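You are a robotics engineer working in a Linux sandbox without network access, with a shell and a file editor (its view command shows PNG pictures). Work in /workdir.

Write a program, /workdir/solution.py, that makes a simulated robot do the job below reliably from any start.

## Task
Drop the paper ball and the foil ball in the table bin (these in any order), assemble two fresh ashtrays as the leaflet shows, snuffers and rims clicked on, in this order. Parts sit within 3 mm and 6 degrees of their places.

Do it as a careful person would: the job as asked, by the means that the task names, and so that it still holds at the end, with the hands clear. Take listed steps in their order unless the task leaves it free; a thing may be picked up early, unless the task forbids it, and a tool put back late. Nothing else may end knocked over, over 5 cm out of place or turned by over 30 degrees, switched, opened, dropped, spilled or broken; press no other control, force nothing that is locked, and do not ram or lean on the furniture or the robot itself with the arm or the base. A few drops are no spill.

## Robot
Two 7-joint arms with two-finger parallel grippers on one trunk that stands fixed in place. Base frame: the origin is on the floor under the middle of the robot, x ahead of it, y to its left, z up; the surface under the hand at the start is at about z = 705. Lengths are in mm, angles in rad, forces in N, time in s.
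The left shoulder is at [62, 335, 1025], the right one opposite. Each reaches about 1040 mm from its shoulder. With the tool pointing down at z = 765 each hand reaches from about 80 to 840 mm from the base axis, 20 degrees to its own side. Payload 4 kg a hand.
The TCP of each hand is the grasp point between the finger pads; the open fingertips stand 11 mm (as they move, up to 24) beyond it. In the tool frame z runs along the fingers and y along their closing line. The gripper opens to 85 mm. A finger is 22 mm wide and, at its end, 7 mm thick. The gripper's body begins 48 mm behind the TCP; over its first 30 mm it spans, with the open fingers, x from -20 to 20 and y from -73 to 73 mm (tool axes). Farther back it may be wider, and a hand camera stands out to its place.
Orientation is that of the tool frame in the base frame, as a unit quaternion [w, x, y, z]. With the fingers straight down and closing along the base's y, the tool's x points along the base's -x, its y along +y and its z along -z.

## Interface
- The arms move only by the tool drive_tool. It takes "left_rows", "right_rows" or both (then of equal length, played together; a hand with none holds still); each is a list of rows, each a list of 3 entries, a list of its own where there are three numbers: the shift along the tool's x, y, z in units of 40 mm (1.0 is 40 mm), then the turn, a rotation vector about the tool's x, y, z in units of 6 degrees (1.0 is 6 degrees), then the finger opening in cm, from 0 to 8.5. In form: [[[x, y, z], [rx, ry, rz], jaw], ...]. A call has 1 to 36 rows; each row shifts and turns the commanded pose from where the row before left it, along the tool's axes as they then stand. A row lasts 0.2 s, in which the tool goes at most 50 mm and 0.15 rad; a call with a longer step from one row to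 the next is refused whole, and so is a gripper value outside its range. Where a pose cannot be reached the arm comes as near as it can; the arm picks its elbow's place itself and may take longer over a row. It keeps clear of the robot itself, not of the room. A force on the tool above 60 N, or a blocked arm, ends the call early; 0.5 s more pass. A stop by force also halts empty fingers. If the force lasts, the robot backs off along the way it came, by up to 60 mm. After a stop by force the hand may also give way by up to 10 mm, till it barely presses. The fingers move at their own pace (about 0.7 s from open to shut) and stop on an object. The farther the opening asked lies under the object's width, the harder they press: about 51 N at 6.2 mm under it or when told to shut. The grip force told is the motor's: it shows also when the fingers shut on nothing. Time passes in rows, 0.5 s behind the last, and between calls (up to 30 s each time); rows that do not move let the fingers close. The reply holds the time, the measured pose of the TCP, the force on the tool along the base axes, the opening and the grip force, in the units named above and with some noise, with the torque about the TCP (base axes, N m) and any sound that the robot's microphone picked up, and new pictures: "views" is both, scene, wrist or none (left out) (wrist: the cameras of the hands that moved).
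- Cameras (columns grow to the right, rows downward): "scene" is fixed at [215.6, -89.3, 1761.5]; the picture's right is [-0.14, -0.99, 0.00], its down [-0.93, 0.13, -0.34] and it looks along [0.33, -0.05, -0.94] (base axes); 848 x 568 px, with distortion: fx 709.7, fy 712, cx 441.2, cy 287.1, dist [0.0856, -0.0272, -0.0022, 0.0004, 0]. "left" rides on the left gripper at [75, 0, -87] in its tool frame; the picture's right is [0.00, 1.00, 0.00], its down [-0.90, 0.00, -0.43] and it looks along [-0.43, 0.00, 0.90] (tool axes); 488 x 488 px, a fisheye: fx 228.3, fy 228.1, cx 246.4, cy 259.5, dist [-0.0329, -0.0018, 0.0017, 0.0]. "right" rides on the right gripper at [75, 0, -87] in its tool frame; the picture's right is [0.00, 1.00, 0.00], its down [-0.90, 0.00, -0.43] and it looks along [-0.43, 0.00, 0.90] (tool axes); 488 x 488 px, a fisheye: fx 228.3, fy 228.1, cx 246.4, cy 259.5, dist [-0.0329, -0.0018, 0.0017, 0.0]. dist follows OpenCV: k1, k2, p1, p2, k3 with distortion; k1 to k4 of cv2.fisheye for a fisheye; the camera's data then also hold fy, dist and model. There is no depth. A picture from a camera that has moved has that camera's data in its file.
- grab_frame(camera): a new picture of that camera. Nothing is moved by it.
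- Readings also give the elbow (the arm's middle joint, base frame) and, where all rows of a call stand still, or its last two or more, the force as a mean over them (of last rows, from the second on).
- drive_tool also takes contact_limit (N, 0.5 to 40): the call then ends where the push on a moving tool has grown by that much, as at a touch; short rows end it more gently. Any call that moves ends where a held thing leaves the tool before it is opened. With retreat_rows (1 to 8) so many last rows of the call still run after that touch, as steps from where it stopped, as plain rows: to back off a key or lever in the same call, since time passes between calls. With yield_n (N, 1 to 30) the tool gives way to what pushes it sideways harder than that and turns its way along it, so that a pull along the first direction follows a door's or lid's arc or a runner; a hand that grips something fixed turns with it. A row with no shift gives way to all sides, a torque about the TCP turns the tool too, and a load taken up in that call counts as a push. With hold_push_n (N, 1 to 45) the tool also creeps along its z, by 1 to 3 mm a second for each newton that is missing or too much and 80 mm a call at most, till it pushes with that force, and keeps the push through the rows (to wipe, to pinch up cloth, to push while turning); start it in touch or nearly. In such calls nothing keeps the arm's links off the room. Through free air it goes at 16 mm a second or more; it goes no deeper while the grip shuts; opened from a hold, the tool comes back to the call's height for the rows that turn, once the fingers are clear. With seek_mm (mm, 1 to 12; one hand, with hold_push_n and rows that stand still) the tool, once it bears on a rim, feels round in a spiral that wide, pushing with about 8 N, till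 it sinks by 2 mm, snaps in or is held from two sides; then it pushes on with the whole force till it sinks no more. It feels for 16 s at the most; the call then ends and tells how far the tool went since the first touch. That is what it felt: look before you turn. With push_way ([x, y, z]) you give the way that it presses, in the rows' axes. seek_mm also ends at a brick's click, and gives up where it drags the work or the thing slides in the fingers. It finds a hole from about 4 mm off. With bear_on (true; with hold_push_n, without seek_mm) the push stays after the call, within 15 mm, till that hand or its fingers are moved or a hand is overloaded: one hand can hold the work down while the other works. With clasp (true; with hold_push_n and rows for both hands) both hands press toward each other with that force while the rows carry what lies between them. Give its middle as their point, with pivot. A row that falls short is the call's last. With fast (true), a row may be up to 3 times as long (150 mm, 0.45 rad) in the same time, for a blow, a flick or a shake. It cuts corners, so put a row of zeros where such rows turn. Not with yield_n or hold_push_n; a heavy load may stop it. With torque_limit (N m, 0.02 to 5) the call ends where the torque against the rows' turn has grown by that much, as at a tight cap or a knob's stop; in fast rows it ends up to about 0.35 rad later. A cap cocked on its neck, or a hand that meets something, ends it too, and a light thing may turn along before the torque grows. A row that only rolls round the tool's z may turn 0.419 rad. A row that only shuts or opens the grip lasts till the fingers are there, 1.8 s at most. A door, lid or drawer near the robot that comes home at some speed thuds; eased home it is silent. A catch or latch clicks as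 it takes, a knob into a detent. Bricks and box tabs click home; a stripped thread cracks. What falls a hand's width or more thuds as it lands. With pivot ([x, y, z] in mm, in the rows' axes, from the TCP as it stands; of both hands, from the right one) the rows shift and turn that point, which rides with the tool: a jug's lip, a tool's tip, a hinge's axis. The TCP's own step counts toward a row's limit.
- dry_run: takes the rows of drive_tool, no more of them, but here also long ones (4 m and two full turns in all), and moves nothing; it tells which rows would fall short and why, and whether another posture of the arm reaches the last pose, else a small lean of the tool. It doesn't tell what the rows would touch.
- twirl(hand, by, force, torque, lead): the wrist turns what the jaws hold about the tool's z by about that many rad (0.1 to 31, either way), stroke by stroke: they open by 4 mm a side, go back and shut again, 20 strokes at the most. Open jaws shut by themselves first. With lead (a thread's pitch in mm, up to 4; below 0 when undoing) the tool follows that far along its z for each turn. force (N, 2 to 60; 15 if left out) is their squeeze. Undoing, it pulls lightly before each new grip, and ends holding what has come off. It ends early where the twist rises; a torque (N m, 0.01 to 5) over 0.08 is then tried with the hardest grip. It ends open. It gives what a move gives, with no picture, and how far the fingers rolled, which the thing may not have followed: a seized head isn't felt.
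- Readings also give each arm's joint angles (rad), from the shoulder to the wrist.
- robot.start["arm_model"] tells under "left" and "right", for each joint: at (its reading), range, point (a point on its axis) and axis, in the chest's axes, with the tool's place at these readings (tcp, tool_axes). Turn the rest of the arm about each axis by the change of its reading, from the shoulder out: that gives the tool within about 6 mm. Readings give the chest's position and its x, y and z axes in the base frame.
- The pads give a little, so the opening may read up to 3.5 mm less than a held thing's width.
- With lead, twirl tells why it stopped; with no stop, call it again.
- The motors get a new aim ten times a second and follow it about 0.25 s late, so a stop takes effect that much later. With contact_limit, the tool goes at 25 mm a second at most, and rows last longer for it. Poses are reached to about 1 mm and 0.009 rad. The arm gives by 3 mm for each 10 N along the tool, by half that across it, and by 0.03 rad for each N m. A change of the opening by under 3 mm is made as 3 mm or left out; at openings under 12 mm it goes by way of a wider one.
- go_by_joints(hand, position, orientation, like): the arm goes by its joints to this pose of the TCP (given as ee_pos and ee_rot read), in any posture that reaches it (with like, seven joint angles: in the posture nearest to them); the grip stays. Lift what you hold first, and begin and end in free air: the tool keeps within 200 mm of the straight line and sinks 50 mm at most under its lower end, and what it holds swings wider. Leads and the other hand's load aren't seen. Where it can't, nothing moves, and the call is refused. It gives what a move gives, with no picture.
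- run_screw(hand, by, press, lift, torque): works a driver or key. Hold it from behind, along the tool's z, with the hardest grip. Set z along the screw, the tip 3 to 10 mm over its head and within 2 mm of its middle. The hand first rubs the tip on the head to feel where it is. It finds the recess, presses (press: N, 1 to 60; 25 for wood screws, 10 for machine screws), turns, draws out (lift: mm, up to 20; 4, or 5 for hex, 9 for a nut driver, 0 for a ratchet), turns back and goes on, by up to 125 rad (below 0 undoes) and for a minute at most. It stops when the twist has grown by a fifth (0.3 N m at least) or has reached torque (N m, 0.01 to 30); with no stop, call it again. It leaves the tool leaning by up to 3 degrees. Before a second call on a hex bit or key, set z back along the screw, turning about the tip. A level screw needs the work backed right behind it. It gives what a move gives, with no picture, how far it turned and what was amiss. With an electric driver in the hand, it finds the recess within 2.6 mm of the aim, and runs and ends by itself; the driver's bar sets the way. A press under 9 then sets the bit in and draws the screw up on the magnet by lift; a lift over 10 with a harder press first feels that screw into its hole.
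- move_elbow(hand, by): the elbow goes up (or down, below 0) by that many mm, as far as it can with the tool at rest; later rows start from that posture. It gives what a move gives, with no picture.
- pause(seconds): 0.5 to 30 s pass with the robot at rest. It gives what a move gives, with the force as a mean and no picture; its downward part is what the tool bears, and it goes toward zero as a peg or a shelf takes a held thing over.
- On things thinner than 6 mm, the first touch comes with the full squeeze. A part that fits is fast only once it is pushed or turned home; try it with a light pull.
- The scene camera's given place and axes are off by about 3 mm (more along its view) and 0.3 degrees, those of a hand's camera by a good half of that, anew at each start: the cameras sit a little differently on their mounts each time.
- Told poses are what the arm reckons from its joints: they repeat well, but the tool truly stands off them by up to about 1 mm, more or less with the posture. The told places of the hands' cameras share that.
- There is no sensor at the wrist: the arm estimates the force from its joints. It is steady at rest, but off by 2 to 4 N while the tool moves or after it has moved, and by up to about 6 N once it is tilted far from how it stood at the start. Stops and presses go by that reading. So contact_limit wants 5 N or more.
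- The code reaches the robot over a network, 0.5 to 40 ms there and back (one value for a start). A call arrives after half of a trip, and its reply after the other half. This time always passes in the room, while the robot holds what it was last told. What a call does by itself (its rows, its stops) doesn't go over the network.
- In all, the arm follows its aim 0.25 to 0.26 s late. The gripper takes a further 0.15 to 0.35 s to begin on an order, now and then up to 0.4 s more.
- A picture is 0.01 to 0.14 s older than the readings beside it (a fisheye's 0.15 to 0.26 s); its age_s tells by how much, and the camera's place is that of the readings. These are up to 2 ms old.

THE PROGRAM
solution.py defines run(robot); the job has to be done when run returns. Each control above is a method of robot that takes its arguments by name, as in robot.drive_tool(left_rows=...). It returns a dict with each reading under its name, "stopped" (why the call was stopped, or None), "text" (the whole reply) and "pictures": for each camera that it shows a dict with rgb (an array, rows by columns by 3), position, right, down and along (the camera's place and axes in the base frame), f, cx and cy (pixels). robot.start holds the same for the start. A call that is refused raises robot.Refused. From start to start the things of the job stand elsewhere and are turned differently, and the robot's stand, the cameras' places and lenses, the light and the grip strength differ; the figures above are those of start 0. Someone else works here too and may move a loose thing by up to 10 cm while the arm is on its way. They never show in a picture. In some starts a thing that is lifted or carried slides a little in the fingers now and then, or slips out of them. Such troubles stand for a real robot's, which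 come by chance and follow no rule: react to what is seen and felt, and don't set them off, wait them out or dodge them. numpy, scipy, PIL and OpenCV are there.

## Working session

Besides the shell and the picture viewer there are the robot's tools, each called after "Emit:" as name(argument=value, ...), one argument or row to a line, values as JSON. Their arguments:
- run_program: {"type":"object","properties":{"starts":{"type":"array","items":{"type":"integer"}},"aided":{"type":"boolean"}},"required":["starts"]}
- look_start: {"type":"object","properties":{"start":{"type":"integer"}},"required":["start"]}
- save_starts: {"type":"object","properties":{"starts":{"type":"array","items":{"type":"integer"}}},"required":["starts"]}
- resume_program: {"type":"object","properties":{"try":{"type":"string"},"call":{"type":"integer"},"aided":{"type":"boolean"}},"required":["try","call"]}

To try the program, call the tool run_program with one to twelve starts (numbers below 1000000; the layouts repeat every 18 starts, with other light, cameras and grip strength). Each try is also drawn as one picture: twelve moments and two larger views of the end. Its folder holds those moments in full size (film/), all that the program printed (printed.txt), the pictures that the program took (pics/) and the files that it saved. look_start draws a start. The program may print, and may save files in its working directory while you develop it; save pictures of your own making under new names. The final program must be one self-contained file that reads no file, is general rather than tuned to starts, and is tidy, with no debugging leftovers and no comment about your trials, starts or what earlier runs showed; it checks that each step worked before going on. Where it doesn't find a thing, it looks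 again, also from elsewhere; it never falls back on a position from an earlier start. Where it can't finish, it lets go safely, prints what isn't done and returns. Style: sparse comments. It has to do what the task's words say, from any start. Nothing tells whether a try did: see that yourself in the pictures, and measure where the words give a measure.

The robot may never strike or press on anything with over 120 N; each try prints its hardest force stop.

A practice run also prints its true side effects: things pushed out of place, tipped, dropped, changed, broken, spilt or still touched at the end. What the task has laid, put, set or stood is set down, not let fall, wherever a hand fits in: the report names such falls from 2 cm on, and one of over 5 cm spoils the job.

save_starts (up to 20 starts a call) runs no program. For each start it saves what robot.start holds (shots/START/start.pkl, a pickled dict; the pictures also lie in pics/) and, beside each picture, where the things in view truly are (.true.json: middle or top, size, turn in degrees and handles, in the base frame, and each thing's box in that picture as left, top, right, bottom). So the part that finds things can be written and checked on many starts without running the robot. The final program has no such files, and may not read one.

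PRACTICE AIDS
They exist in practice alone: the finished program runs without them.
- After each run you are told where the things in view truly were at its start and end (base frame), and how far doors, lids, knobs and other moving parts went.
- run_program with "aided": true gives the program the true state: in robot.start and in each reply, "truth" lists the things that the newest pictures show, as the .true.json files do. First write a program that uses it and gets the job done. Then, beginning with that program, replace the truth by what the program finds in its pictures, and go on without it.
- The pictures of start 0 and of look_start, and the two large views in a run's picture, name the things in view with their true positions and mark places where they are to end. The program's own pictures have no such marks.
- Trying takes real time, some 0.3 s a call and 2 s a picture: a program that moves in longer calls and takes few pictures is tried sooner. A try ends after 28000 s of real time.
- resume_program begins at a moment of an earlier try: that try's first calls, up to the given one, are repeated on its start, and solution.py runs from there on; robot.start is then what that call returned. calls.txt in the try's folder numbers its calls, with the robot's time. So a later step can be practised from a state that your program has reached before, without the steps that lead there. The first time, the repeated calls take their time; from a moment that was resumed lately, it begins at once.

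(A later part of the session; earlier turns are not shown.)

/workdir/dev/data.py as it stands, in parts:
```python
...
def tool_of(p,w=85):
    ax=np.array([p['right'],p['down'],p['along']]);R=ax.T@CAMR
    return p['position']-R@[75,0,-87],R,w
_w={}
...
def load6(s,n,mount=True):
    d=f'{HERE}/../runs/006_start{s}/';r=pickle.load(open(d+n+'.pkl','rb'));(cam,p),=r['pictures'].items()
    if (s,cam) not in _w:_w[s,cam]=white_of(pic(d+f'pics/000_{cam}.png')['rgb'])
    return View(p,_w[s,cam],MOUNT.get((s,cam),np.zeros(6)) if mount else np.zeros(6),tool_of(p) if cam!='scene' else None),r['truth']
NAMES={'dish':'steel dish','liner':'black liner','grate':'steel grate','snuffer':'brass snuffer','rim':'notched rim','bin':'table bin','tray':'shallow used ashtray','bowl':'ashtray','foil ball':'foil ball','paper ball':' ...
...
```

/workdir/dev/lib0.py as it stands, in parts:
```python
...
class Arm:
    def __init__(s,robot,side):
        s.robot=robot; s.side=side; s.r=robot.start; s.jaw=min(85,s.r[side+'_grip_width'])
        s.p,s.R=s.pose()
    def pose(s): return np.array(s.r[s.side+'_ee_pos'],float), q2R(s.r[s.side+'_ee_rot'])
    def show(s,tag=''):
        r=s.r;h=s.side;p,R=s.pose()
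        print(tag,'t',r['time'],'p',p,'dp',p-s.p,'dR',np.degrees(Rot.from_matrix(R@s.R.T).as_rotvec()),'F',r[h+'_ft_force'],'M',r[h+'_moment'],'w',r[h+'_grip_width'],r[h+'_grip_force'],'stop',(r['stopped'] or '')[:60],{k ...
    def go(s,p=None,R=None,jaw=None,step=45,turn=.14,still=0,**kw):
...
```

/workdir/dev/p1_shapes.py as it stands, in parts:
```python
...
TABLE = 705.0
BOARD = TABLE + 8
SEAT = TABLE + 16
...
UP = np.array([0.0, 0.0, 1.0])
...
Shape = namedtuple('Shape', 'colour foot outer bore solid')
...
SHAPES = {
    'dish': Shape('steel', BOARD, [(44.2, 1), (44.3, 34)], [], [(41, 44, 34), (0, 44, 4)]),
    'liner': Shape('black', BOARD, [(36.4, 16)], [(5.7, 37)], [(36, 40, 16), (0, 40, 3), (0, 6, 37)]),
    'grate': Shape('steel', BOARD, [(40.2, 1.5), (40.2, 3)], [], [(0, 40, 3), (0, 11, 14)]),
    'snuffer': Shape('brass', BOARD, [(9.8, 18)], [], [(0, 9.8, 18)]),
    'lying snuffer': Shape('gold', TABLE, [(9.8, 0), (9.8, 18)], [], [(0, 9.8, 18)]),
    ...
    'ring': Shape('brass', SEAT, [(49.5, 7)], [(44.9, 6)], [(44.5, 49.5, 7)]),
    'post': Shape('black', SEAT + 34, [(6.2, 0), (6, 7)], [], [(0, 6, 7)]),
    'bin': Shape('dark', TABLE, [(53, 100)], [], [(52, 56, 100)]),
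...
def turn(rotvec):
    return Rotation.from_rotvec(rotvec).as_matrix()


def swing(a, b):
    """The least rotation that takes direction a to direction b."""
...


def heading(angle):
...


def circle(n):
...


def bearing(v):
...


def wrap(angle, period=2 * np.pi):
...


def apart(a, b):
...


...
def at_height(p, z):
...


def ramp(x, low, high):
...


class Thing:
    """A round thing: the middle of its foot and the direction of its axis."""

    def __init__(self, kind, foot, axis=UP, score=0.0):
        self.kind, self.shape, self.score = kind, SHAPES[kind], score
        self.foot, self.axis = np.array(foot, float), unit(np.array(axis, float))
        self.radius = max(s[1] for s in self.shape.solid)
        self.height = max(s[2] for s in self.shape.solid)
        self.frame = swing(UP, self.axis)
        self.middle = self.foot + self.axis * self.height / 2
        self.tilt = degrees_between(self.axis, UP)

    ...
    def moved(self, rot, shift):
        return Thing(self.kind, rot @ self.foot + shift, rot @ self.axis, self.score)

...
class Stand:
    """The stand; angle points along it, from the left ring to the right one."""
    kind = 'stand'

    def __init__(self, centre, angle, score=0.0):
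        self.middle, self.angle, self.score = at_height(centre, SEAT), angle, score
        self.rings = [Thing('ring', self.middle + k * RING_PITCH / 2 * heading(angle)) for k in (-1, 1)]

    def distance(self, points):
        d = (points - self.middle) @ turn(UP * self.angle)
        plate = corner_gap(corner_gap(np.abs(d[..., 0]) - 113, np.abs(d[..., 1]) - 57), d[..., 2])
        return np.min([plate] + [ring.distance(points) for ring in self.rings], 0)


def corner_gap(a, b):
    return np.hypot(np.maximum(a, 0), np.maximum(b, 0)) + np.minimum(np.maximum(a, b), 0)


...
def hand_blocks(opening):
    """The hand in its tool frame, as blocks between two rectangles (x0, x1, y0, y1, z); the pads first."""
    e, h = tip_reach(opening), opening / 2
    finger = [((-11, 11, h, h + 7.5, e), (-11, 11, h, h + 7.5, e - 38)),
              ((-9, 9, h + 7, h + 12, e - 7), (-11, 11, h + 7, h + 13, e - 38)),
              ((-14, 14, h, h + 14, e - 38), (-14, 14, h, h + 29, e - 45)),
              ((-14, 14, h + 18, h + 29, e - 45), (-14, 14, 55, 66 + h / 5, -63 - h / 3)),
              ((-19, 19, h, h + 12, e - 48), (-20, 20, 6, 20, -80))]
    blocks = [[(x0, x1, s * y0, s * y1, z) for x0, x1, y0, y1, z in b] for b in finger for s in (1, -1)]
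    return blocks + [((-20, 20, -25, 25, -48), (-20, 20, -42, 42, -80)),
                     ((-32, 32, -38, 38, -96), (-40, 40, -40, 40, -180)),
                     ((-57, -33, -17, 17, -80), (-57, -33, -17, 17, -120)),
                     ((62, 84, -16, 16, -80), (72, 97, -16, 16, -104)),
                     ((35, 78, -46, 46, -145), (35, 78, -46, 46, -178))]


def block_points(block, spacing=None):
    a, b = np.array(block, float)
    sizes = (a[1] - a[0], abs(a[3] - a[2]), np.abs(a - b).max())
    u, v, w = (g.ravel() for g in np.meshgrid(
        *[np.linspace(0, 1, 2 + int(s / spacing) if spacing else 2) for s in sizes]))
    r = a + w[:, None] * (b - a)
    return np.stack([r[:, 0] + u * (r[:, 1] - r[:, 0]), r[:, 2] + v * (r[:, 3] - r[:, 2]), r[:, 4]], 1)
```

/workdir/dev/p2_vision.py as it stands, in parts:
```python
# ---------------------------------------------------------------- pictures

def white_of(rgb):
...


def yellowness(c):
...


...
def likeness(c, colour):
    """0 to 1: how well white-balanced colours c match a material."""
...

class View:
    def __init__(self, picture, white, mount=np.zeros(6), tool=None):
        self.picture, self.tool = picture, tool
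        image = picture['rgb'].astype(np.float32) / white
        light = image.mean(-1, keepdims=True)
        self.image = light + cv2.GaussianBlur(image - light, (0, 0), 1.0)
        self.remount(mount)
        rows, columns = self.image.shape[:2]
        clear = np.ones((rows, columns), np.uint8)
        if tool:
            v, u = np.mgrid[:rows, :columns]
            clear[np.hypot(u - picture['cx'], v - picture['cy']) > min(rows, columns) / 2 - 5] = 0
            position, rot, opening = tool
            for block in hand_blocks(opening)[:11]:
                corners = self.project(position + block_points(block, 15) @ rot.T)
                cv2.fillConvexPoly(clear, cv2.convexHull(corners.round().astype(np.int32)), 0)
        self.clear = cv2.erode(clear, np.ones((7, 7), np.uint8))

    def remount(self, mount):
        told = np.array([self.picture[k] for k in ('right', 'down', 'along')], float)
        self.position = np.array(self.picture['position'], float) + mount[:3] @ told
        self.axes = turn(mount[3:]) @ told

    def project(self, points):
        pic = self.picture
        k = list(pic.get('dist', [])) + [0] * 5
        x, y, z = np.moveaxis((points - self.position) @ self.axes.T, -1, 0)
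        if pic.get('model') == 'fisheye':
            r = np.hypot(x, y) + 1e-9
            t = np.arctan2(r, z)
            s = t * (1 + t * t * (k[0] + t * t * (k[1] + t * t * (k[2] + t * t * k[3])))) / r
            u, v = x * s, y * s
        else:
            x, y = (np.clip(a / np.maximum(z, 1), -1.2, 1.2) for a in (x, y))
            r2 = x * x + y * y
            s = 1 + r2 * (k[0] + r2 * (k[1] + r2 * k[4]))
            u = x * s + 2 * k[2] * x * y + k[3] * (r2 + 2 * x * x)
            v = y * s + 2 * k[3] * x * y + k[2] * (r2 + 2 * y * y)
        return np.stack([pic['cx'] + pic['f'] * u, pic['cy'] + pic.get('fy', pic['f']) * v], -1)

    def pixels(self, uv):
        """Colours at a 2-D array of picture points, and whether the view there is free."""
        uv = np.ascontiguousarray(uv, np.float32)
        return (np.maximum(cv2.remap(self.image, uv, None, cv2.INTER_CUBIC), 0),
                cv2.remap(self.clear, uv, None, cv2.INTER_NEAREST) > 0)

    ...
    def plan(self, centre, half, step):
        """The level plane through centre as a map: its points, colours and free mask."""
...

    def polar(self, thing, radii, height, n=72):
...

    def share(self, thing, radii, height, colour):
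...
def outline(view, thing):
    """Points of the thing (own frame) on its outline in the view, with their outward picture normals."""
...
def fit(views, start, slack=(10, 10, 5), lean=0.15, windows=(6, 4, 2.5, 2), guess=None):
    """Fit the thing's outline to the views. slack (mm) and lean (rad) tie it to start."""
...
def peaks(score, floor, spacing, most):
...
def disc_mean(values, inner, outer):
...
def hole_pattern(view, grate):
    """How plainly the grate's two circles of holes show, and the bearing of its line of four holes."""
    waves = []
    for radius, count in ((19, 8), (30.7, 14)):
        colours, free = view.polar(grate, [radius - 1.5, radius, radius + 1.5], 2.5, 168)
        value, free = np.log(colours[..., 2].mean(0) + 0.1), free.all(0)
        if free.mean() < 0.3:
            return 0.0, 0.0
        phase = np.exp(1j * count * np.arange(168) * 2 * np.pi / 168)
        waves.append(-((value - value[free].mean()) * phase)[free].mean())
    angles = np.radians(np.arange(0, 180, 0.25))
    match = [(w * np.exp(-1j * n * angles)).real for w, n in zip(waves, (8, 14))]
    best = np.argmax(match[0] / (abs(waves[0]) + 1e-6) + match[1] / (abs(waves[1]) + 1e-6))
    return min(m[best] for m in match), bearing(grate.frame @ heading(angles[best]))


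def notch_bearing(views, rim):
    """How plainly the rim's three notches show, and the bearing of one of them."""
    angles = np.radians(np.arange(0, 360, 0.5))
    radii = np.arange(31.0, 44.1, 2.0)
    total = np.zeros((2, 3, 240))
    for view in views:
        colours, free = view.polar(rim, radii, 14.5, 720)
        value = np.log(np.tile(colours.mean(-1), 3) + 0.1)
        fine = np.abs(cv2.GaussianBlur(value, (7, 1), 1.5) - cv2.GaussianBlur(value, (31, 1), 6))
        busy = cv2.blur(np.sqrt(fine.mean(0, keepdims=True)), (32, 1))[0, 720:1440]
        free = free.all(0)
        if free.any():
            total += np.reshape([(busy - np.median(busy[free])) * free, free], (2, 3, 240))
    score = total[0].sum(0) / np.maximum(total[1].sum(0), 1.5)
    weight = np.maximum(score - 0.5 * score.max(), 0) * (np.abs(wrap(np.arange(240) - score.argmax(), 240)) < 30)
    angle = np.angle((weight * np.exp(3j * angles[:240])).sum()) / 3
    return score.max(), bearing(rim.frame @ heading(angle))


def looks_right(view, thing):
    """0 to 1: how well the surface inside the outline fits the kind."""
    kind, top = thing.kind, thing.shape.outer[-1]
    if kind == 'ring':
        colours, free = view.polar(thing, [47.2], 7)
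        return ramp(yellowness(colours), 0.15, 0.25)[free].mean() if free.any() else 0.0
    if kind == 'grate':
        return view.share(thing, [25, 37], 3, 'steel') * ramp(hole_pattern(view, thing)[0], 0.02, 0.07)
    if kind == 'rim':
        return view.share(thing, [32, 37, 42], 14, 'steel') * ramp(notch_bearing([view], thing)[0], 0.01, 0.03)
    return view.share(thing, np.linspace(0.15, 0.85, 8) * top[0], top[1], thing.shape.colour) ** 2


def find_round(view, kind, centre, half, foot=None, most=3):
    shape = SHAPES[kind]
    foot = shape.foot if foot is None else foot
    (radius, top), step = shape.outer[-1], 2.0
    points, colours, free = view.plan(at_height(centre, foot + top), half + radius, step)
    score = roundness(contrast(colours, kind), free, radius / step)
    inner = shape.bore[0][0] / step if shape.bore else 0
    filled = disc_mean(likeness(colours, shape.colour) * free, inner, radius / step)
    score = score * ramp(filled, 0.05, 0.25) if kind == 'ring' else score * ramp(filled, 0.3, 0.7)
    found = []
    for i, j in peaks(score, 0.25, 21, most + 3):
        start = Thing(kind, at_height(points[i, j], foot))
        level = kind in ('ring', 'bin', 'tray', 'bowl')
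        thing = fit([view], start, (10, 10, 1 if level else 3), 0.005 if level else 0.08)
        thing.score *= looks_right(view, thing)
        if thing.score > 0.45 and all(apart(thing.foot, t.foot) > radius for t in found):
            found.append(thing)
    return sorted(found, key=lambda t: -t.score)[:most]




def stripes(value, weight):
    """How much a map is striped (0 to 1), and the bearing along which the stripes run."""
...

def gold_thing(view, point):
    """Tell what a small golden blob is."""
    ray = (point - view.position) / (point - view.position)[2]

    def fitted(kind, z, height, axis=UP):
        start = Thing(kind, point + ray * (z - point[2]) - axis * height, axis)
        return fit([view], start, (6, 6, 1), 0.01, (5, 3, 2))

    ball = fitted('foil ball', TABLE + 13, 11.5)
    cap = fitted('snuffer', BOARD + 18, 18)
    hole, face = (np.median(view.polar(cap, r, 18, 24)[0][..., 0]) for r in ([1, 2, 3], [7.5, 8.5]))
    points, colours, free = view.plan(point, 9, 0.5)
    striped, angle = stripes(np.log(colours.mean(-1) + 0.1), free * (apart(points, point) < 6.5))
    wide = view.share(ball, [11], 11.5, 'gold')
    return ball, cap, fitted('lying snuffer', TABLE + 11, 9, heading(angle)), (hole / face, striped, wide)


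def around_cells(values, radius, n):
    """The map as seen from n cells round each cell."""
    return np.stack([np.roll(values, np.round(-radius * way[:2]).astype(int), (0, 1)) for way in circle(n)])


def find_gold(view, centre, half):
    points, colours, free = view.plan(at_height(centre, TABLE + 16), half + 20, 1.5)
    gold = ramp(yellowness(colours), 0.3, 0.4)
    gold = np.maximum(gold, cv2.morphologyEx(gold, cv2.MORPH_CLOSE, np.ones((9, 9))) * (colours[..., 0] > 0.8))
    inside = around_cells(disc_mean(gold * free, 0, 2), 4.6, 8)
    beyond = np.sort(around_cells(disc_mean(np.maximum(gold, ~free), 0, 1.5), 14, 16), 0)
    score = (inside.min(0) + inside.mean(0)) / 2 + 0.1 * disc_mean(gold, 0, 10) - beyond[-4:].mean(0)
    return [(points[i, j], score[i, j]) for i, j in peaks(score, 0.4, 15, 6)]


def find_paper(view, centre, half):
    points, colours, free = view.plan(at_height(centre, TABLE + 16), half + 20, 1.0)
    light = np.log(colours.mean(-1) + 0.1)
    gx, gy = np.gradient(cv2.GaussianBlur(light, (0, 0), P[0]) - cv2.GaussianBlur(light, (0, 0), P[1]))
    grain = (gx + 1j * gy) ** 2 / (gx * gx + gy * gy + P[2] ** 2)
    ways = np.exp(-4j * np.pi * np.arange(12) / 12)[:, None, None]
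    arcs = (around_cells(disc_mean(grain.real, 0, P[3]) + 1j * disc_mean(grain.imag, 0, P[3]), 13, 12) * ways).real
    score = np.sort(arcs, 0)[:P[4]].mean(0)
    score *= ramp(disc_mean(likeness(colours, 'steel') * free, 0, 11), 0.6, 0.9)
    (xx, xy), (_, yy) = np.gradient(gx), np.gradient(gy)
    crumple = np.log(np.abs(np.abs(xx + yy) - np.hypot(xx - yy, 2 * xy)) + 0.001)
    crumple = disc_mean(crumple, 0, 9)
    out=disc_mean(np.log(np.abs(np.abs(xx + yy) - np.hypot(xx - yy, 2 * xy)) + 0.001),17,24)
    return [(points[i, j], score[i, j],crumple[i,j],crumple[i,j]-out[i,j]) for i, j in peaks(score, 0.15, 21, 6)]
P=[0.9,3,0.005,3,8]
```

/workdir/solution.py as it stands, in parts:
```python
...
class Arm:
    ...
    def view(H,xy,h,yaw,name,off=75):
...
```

```bash
cd /workdir/dev; python3 - <<'E'
s=open('p1_shapes.py').read()
s=s.replace("""    'post': Shape(""","""    'seated dish': Shape('steel', SEAT, [(44.2, 34)], [], [(41, 44, 34)]),
    'post': Shape(""")
s=s.replace("""    def __init__(self, kind, foot, axis=UP, score=0.0):
        self.kind, self.shape, self.score = kind, SHAPES[kind], score
""","""    def __init__(self, kind, foot, axis=UP, score=0.0, mark=np.zeros(3)):
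        self.kind, self.shape, self.score, self.mark = kind, SHAPES[kind], score, mark
""")
s=s.replace('the middle of its foot and the direction of its axis."""','the middle of its foot, its axis, and the way to a notch or hole that marks its turn."""')
s=s.replace("rot @ self.axis, self.score)","rot @ self.axis, self.score, rot @ self.mark)")
s=s.replace("""    kind = 'stand'

""","\n")
s=s.replace("def corner_gap(a, b):",'''class Backdrop:
    """The back of the table, where the leaflet leans."""

    def __init__(self, x):
        self.x = x

    def distance(self, points):
        return self.x + 0.15 * (points[..., 2] - TABLE) - points[..., 0]


def corner_gap(a, b):''')
s=s.replace("((-32, 32, -38, 38, -96), (-40, 40, -40, 40, -180)),","((-32, 32, -38, 38, -96), (-40, 40, -40, 40, -180)),\n                     ((-45, 45, -45, 45, -180), (-45, 45, -45, 45, -310)),")
s=s.replace("""    u, v, w = (g.ravel() for g in np.meshgrid(
        *[np.linspace(0, 1, 2 + int(s / spacing) if spacing else 2) for s in sizes]))""","""    u, v, w = (g.ravel() for g in np.meshgrid(*[np.linspace(0, 1, 2 + int(s / spacing)) for s in sizes]))""").replace("spacing=None","spacing")
open('p1_shapes.py','w').write(s)

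s=open('p2_vision.py').read()
a=s.index("class View:");b=s.index("    def pixels(")
s=s[:a]+'''class View:
    """A white-balanced picture of a hand camera, with the hand and its load masked."""

    def __init__(self, picture, white, mount, pose, opening):
        self.picture = picture
        image = picture['rgb'].astype(np.float32) / white
        light = image.mean(-1, keepdims=True)
        self.image = light + cv2.GaussianBlur(image - light, (0, 0), 1.0)
        self.remount(mount)
        v, u = np.indices(image.shape[:2])
        self.clear = (np.hypot(u - picture['cx'], v - picture['cy']) < min(u.shape) / 2 - 8).astype(np.uint8)
        for block in hand_blocks(opening)[:11]:
            self.hide(pose.position + block_points(block, 15) @ pose.rot.T)

    def hide(self, points):
        hull = cv2.convexHull(self.project(points).round().astype(np.int32))
        cv2.fillConvexPoly(self.clear, hull, 0)
        cv2.polylines(self.clear, [hull], True, 0, 6)

    def remount(self, mount):
        told = np.array([self.picture[k] for k in ('right', 'down', 'along')], float)
        self.position = np.array(self.picture['position'], float) + mount[:3] @ told
        self.axes = turn(mount[3:]) @ told

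    def project(self, points):
        pic, k = self.picture, self.picture['dist']
        x, y, z = np.moveaxis((points - self.position) @ self.axes.T, -1, 0)
        r = np.hypot(x, y) + 1e-9
        t = np.arctan2(r, z)
        s = t * (1 + t * t * (k[0] + t * t * (k[1] + t * t * (k[2] + t * t * k[3])))) / r
        return np.stack([pic['cx'] + pic['f'] * x * s, pic['cy'] + pic.get('fy', pic['f']) * y * s], -1)

'''+s[b:]
s=s.replace("return min(m[best] for m in match), bearing(grate.frame @ heading(angles[best]))","return min(m[best] for m in match), grate.frame @ heading(angles[best])")
s=s.replace("            return 0.0, 0.0\n","            return 0.0, grate.mark\n")
s=s.replace("and the bearing of its line of four holes","and the way along its line of four holes")
a=s.index("def notch_bearing(");b=s.index("def looks_right(")
s=s[:a]+'''def notch_pattern(view, rim):
    """How plainly the rim's three notches show, and the way to one of them."""
    colours, free = view.polar(rim, np.arange(31.0, 44.1, 2.0), 14.5, 720)
    free = free.all(0)
    if free.mean() < 0.3:
        return 0.0, rim.mark
    value = np.log(np.tile(colours.mean(-1), 3) + 0.1)
    fine = np.abs(cv2.GaussianBlur(value, (7, 1), 1.5) - cv2.GaussianBlur(value, (31, 1), 6))
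    busy = cv2.blur(np.sqrt(fine.mean(0, keepdims=True)), (31, 1))[0, 720:1440]
    busy = (busy - np.median(busy[free])) * free
    score = busy.reshape(3, 240).sum(0) / np.maximum(free.reshape(3, 240).sum(0), 1.5)
    steps = np.arange(240)
    weight = np.maximum(score - 0.5 * score.max(), 0) * (np.abs(wrap(steps - score.argmax(), 240)) < 30)
    return score.max(), rim.frame @ heading(np.angle((weight * np.exp(2j * np.pi * steps / 240)).sum()) / 3)


def read_mark(view, thing):
    """Read the turn of a grate or rim from the view, where it shows."""
    if thing.kind in ('grate', 'rim'):
        plain, mark = (hole_pattern if thing.kind == 'grate' else notch_pattern)(view, thing)
        if plain > 0.025:
            thing.mark = mark
    return thing


'''+s[b:]
s=s.replace("""        return view.share(thing, [32, 37, 42], 14, 'steel') * ramp(notch_bearing([view], thing)[0], 0.01, 0.03)
""","""        return (view.share(thing, [32, 37, 42], 14, 'steel') * ramp(notch_pattern(view, thing)[0], 0.01, 0.03)
                * (1.15 - 0.3 * view.share(thing, [8, 16, 22], 14, 'steel')))
    if kind == 'seated dish':
        return ramp(view.share(thing, [42], 34, 'steel'), 0.2, 0.6)
""")
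s=s.replace("level = kind in ('ring', 'bin', 'tray', 'bowl')","level = kind not in ('dish', 'liner', 'grate', 'rim')")
s=s[:s.index("def gold_thing(")]+'''def around_cells(values, radius, n):
    """For each cell of the map, the values of n cells round it."""
    return np.stack([np.roll(values, np.round(-radius * way[:2]).astype(int), (0, 1)) for way in circle(n)])


def gold_thing(view, point):
    """Tell whether a small golden blob is an upright snuffer, a lying one or the foil ball."""
    ray = (point - view.position) / (point - view.position)[2]

    def fitted(kind, foot, axis=UP):
        return fit([view], Thing(kind, foot, axis), (6, 6, 0.1), 0.002, (5, 3, 2))

    cap = fitted('snuffer', point + 8 * ray - 18 * UP)
    hole, face = (np.median(view.polar(cap, r, 18, 24)[0][..., 0]) for r in ([1, 2, 3], [7.5, 8.5]))
    if hole < 0.65 * face and cap.score > 0.75:
        return cap
    points, colours, free = view.plan(point, 9, 0.5)
    striped, angle = stripes(np.log(colours.mean(-1) + 0.1), free * (apart(points, point) < 6.5))
    ball = fitted('foil ball', point - 11.5 * UP)
    deep = np.percentile(yellowness(colours)[apart(points, point) < 9], 80)
    if 4 * (deep - 0.63) + 2 * (view.share(ball, [11], 11.5, 'gold') - 0.75) - 2 * max(striped - 0.6, 0) > 0:
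        return ball
    return fitted('lying snuffer', point - 9 * heading(angle), heading(angle))


def find_gold(view, centre, half):
    points, colours, free = view.plan(centre, half + 20, 1.5)
    gold = ramp(yellowness(colours), 0.28, 0.38)
    glints = cv2.morphologyEx(gold, cv2.MORPH_CLOSE, np.ones((9, 9))) * (colours[..., 0] > 0.8)
    gold = np.maximum(gold, glints)
    inside = around_cells(disc_mean(gold * free, 0, 2), 4.6, 8)
    beyond = np.sort(around_cells(disc_mean(np.maximum(gold, ~free), 0, 1.5), 14, 16), 0)
    score = (inside.min(0) + inside.mean(0)) / 2 + 0.1 * disc_mean(gold, 0, 10) - beyond[-5:].mean(0)
    found = []
    for i, j in peaks(score, 0.35, 15, 5):
        found.append(gold_thing(view, points[i, j]))
        found[-1].score = 0.5 + score[i, j] / 2
    return found


def find_paper(view, centre, half):
    """Pale, crumpled blobs with a sharp round outline."""
    points, colours, free = view.plan(centre, half + 20, 1.0)
    light = np.log(colours.mean(-1) + 0.1)
    gx, gy = np.gradient(cv2.GaussianBlur(light, (0, 0), 0.9) - cv2.GaussianBlur(light, (0, 0), 3))
    grain = (gx + 1j * gy) ** 2 / (gx * gx + gy * gy + 0.005 ** 2)
    grain = around_cells(disc_mean(grain.real, 0, 3) + 1j * disc_mean(grain.imag, 0, 3), 13, 12)
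    arcs = (grain * np.exp(-4j * np.pi * np.arange(12) / 12)[:, None, None]).real
    (xx, xy), (_, yy) = np.gradient(gx), np.gradient(gy)
    crumple = np.log(np.abs(np.abs(xx + yy) - np.hypot(xx - yy, 2 * xy)) + 0.001)
    pale = likeness(colours, 'steel') * free
    stands_out = disc_mean(crumple, 0, 9) - disc_mean(crumple, 17, 24) + 0.6 * (1 - disc_mean(pale, 17, 24))
    score = 2.5 * np.sort(arcs, 0)[:8].mean(0) * ramp(disc_mean(pale, 0, 11), 0.6, 0.9)
    found = [Thing('paper ball', points[i, j] - 11.5 * UP, score=score[i, j] * ramp(stands_out[i, j], 0.2, 0.8))
             for i, j in peaks(score * (stands_out > 0.3), 0.35, 21, 8)]
    return [t for t in found if t.score > 0.3]


class Felt:
    """The green boards as one view shows them."""

    def __init__(self, view):
        self.points, colours, free = view.plan(at_height(view.position, BOARD), 220, 2.0)
        felt = cv2.medianBlur(((likeness(colours, 'felt') > 0.3) & free).astype(np.uint8), 5)
        self.inside, self.outside = (2 * cv2.distanceTransform(m, cv2.DIST_L2, 5) for m in (felt, 1 - felt))

    def distance(self, points):
        cells = np.clip(np.round((points - self.points[0, 0]) / 2).astype(int), 0, len(self.points) - 1)
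        return corner_gap(np.minimum(self.outside[cells[..., 0], cells[..., 1]], 500) - 6, points[..., 2] - BOARD)
'''
open('p2_vision.py','w').write(s)
s=open('data.py').read()
s=s.replace("return p['position']-R@[75,0,-87],R,w","return Pose(p['position']-R@[75,0,-87],R),w").replace("tool_of(p) if cam!='scene' else None)","*tool_of(p))")
open('data.py','w').write(s)
E
cat > p3_hands.py <<'E'
# ---------------------------------------------------------------- hands

Pose = namedtuple('Pose', 'position rot')
CAMERA = np.array([75.0, 0.0, -87.0])


class Mishap(Exception):
    """A step went wrong, but may be tried again."""


class Stuck(Exception):
    """The job can't go on."""


def attitude(yaw, lean=np.zeros(3)):
    """Fingers down and the camera toward yaw, then turned by the rotation vector lean."""
    return turn(lean) @ turn(UP * yaw) @ np.diag([1.0, -1.0, -1.0])


def shifted(pose, by):
    return Pose(pose.position + by, pose.rot)


class Hand:
    def __init__(self, robot, side):
        self.robot, self.side = robot, side
        self.sign = 1 if side == 'left' else -1
        self.shoulder = np.array([62.0, 335.0 * self.sign, 1025.0])
        self.white = white_of(robot.start['pictures'][side]['rgb'])
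        self.mount = np.zeros(6)
        self.jaw, self.load, self.clicked = 85.0, None, False
        self.read(robot.start)

    def read(self, reply):
        w, x, y, z = reply[self.side + '_ee_rot']
        rot = Rotation.from_quat([x, y, z, w]).as_matrix()
        self.pose = Pose(np.array(reply[self.side + '_ee_pos'], float), rot)
        self.width, self.squeeze = reply[self.side + '_grip_width'], reply[self.side + '_grip_force']
        self.force = np.array(reply[self.side + '_ft_force'], float)
        self.clicked |= any(sound in str(reply.get('heard')) for sound in ('snap', 'click'))
        return reply.get('stopped')

    def azimuth(self, position):
        return bearing(position - self.shoulder)

    def angles(self, pose):
        """Lean and yaw of a pose, the yaw unwound so that the last joint stays in its range."""
        lean = swing(-UP, pose.rot[:, 2])
        ahead = self.azimuth(pose.position)
        return Rotation.from_matrix(lean).as_rotvec(), ahead + wrap(bearing(lean.T @ pose.rot[:, 0]) - ahead)

    def strain(self, pose):
        """A cost that grows toward the ends of the arm's reach and of the wrist's roll."""
        reach = np.linalg.norm(pose.position - 310 * pose.rot[:, 2] - self.shoulder)
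        roll = abs(self.angles(pose)[1] - self.azimuth(pose.position))
        return max(reach - 705, 280 - reach, 0) + 0.5 * roll ** 2 + 100 * max(roll - 2.3, 0)

    def path(self, poses, step, swivel=0.14):
        path = [poses[0]]
        for start, goal in zip(poses, poses[1:]):
            a, b = (np.hstack([pose.position, *self.angles(pose)]) for pose in (start, goal))
            d = b - a
            n = int(max(np.linalg.norm(d[:3]) / step, (np.linalg.norm(d[3:6]) + abs(d[6])) / swivel)) + 1
            path += [Pose(c[:3], attitude(c[6], c[3:6])) for c in np.linspace(a, b, n + 1)[1:]]
        return path

    def rows(self, poses, step, swivel=0.14):
        path = self.path([self.pose, *poses], step, swivel)
        return [[(a.rot.T @ (b.position - a.position) / 40).tolist(),
                 (np.degrees(Rotation.from_matrix(a.rot.T @ b.rot).as_rotvec()) / 6).tolist(), self.jaw / 10]
                for a, b in zip(path, path[1:])]

    def reaches(self, *poses):
        reply = self.robot.dry_run(**{self.side + '_rows': self.rows(poses, 150, 0.6)})
        return not any('short' in key for key in reply)

    def drive(self, rows, **options):
        """Play the rows; tell whether they were stopped."""
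        return any(self.read(self.robot.drive_tool(**{self.side + '_rows': rows[k:k + 36]}, **options))
                   for k in range(0, len(rows), 36))

    def rest(self, rows=1, **options):
        return self.drive([[[0, 0, 0], [0, 0, 0], self.jaw / 10]] * rows, **options)

    def grip(self, opening):
        self.jaw = float(np.clip(opening, 0, 85))
        self.rest(3)

    def move(self, *poses, within=4.0):
        for _ in range(3):
            if self.drive(self.rows(poses, 30 if self.load else 45)):
                raise Mishap('a move was stopped')
            poses = poses[-1:]
            miss = np.linalg.norm(self.pose.position - poses[0].position)
            if miss < within:
                break
        if miss > 8 or Rotation.from_matrix(self.pose.rot.T @ poses[0].rot).magnitude() > 0.06:
            raise Mishap('a pose is out of reach')

    def feel(self, pose, step=2.0, limit=6.0):
        """Go toward the pose as far as the first touch; tell whether there was one."""
        return self.drive(self.rows([pose], step), contact_limit=limit)

    def rise(self, by):
        self.move(shifted(self.pose, UP * by))

    def look(self):
        self.rest()
        picture = self.robot.grab_frame(camera=self.side)['pictures'][self.side]
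        return View(picture, self.white, self.mount, self.pose, self.width)

    def take(self, thing):
        self.load = thing.moved(self.pose.rot.T, -self.pose.rot.T @ self.pose.position)

    def held(self):
        return self.load.moved(self.pose.rot, self.pose.position)

    def pinches(self):
        return self.width > 2 and self.squeeze > 3

    def unfold(self):
        """Go to a posture in which the wrist can roll far either way."""
        x, y, z, w = Rotation.from_matrix(attitude(0.0)).as_quat().tolist()
        for out, height in ((480, 1000), (400, 1050), (540, 1080)):
            try:
                self.read(self.robot.go_by_joints(hand=self.side, position=[380, out * self.sign, height],
                                                  orientation=[w, x, y, z], like=[0, 0.5, 0, 1.5, 0, 1.2, 0]))
                return
            except self.robot.Refused:
                continue
        raise Stuck('the %s arm finds no working posture' % self.side)


def hand_points(opening, spacing):
    """Points on the hand, and the extra room that each wants."""
    blocks = hand_blocks(opening)
    pads = np.concatenate([block_points(b, spacing) for b in blocks[:4]])
    body = np.concatenate([block_points(b, 16) for b in blocks[4:]])
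    return np.concatenate([pads, body]), np.repeat([0.0, 8.0], [len(pads), len(body)])
E
python3 - <<'E'
import pickle
r=pickle.load(open('/workdir/shots/0/start.pkl','rb'));print(r.keys());print({k:v for k,v in r['pictures']['left'].items() if k!='rgb'})
E
cat ../runs/002_start0/printed.txt | grep -i -A6 "dry" | cut -c1-400 | head -30
```

```text
dict_keys(['stopped', 'text', 'time', 'left_ee_pos', 'left_ee_rot', 'left_ft_force', 'left_moment', 'left_grip_width', 'left_grip_force', 'left_joint angles', 'left_elbow', 'right_ee_pos', 'right_ee_rot', 'right_ft_force', 'right_moment', 'right_grip_width', 'right_grip_force', 'right_joint angles', 'right_elbow', 'chest position', 'chest axes', 'pictures', 'arm_model'])
{'position': array([ 376.8,   83. , 1171.6]), 'right': array([ 0.003 ,  1.    , -0.0018]), 'down': array([ 0.9028, -0.0019,  0.4301]), 'along': array([ 0.4301, -0.0029, -0.9028]), 'f': 228.3, 'cx': 246.4, 'cy': 259.5, 'fy': 228.1, 'dist': array([-0.0329, -0.0018,  0.0017,  0.    ]), 'model': 'fisheye', 'age_s': 0.168}
```

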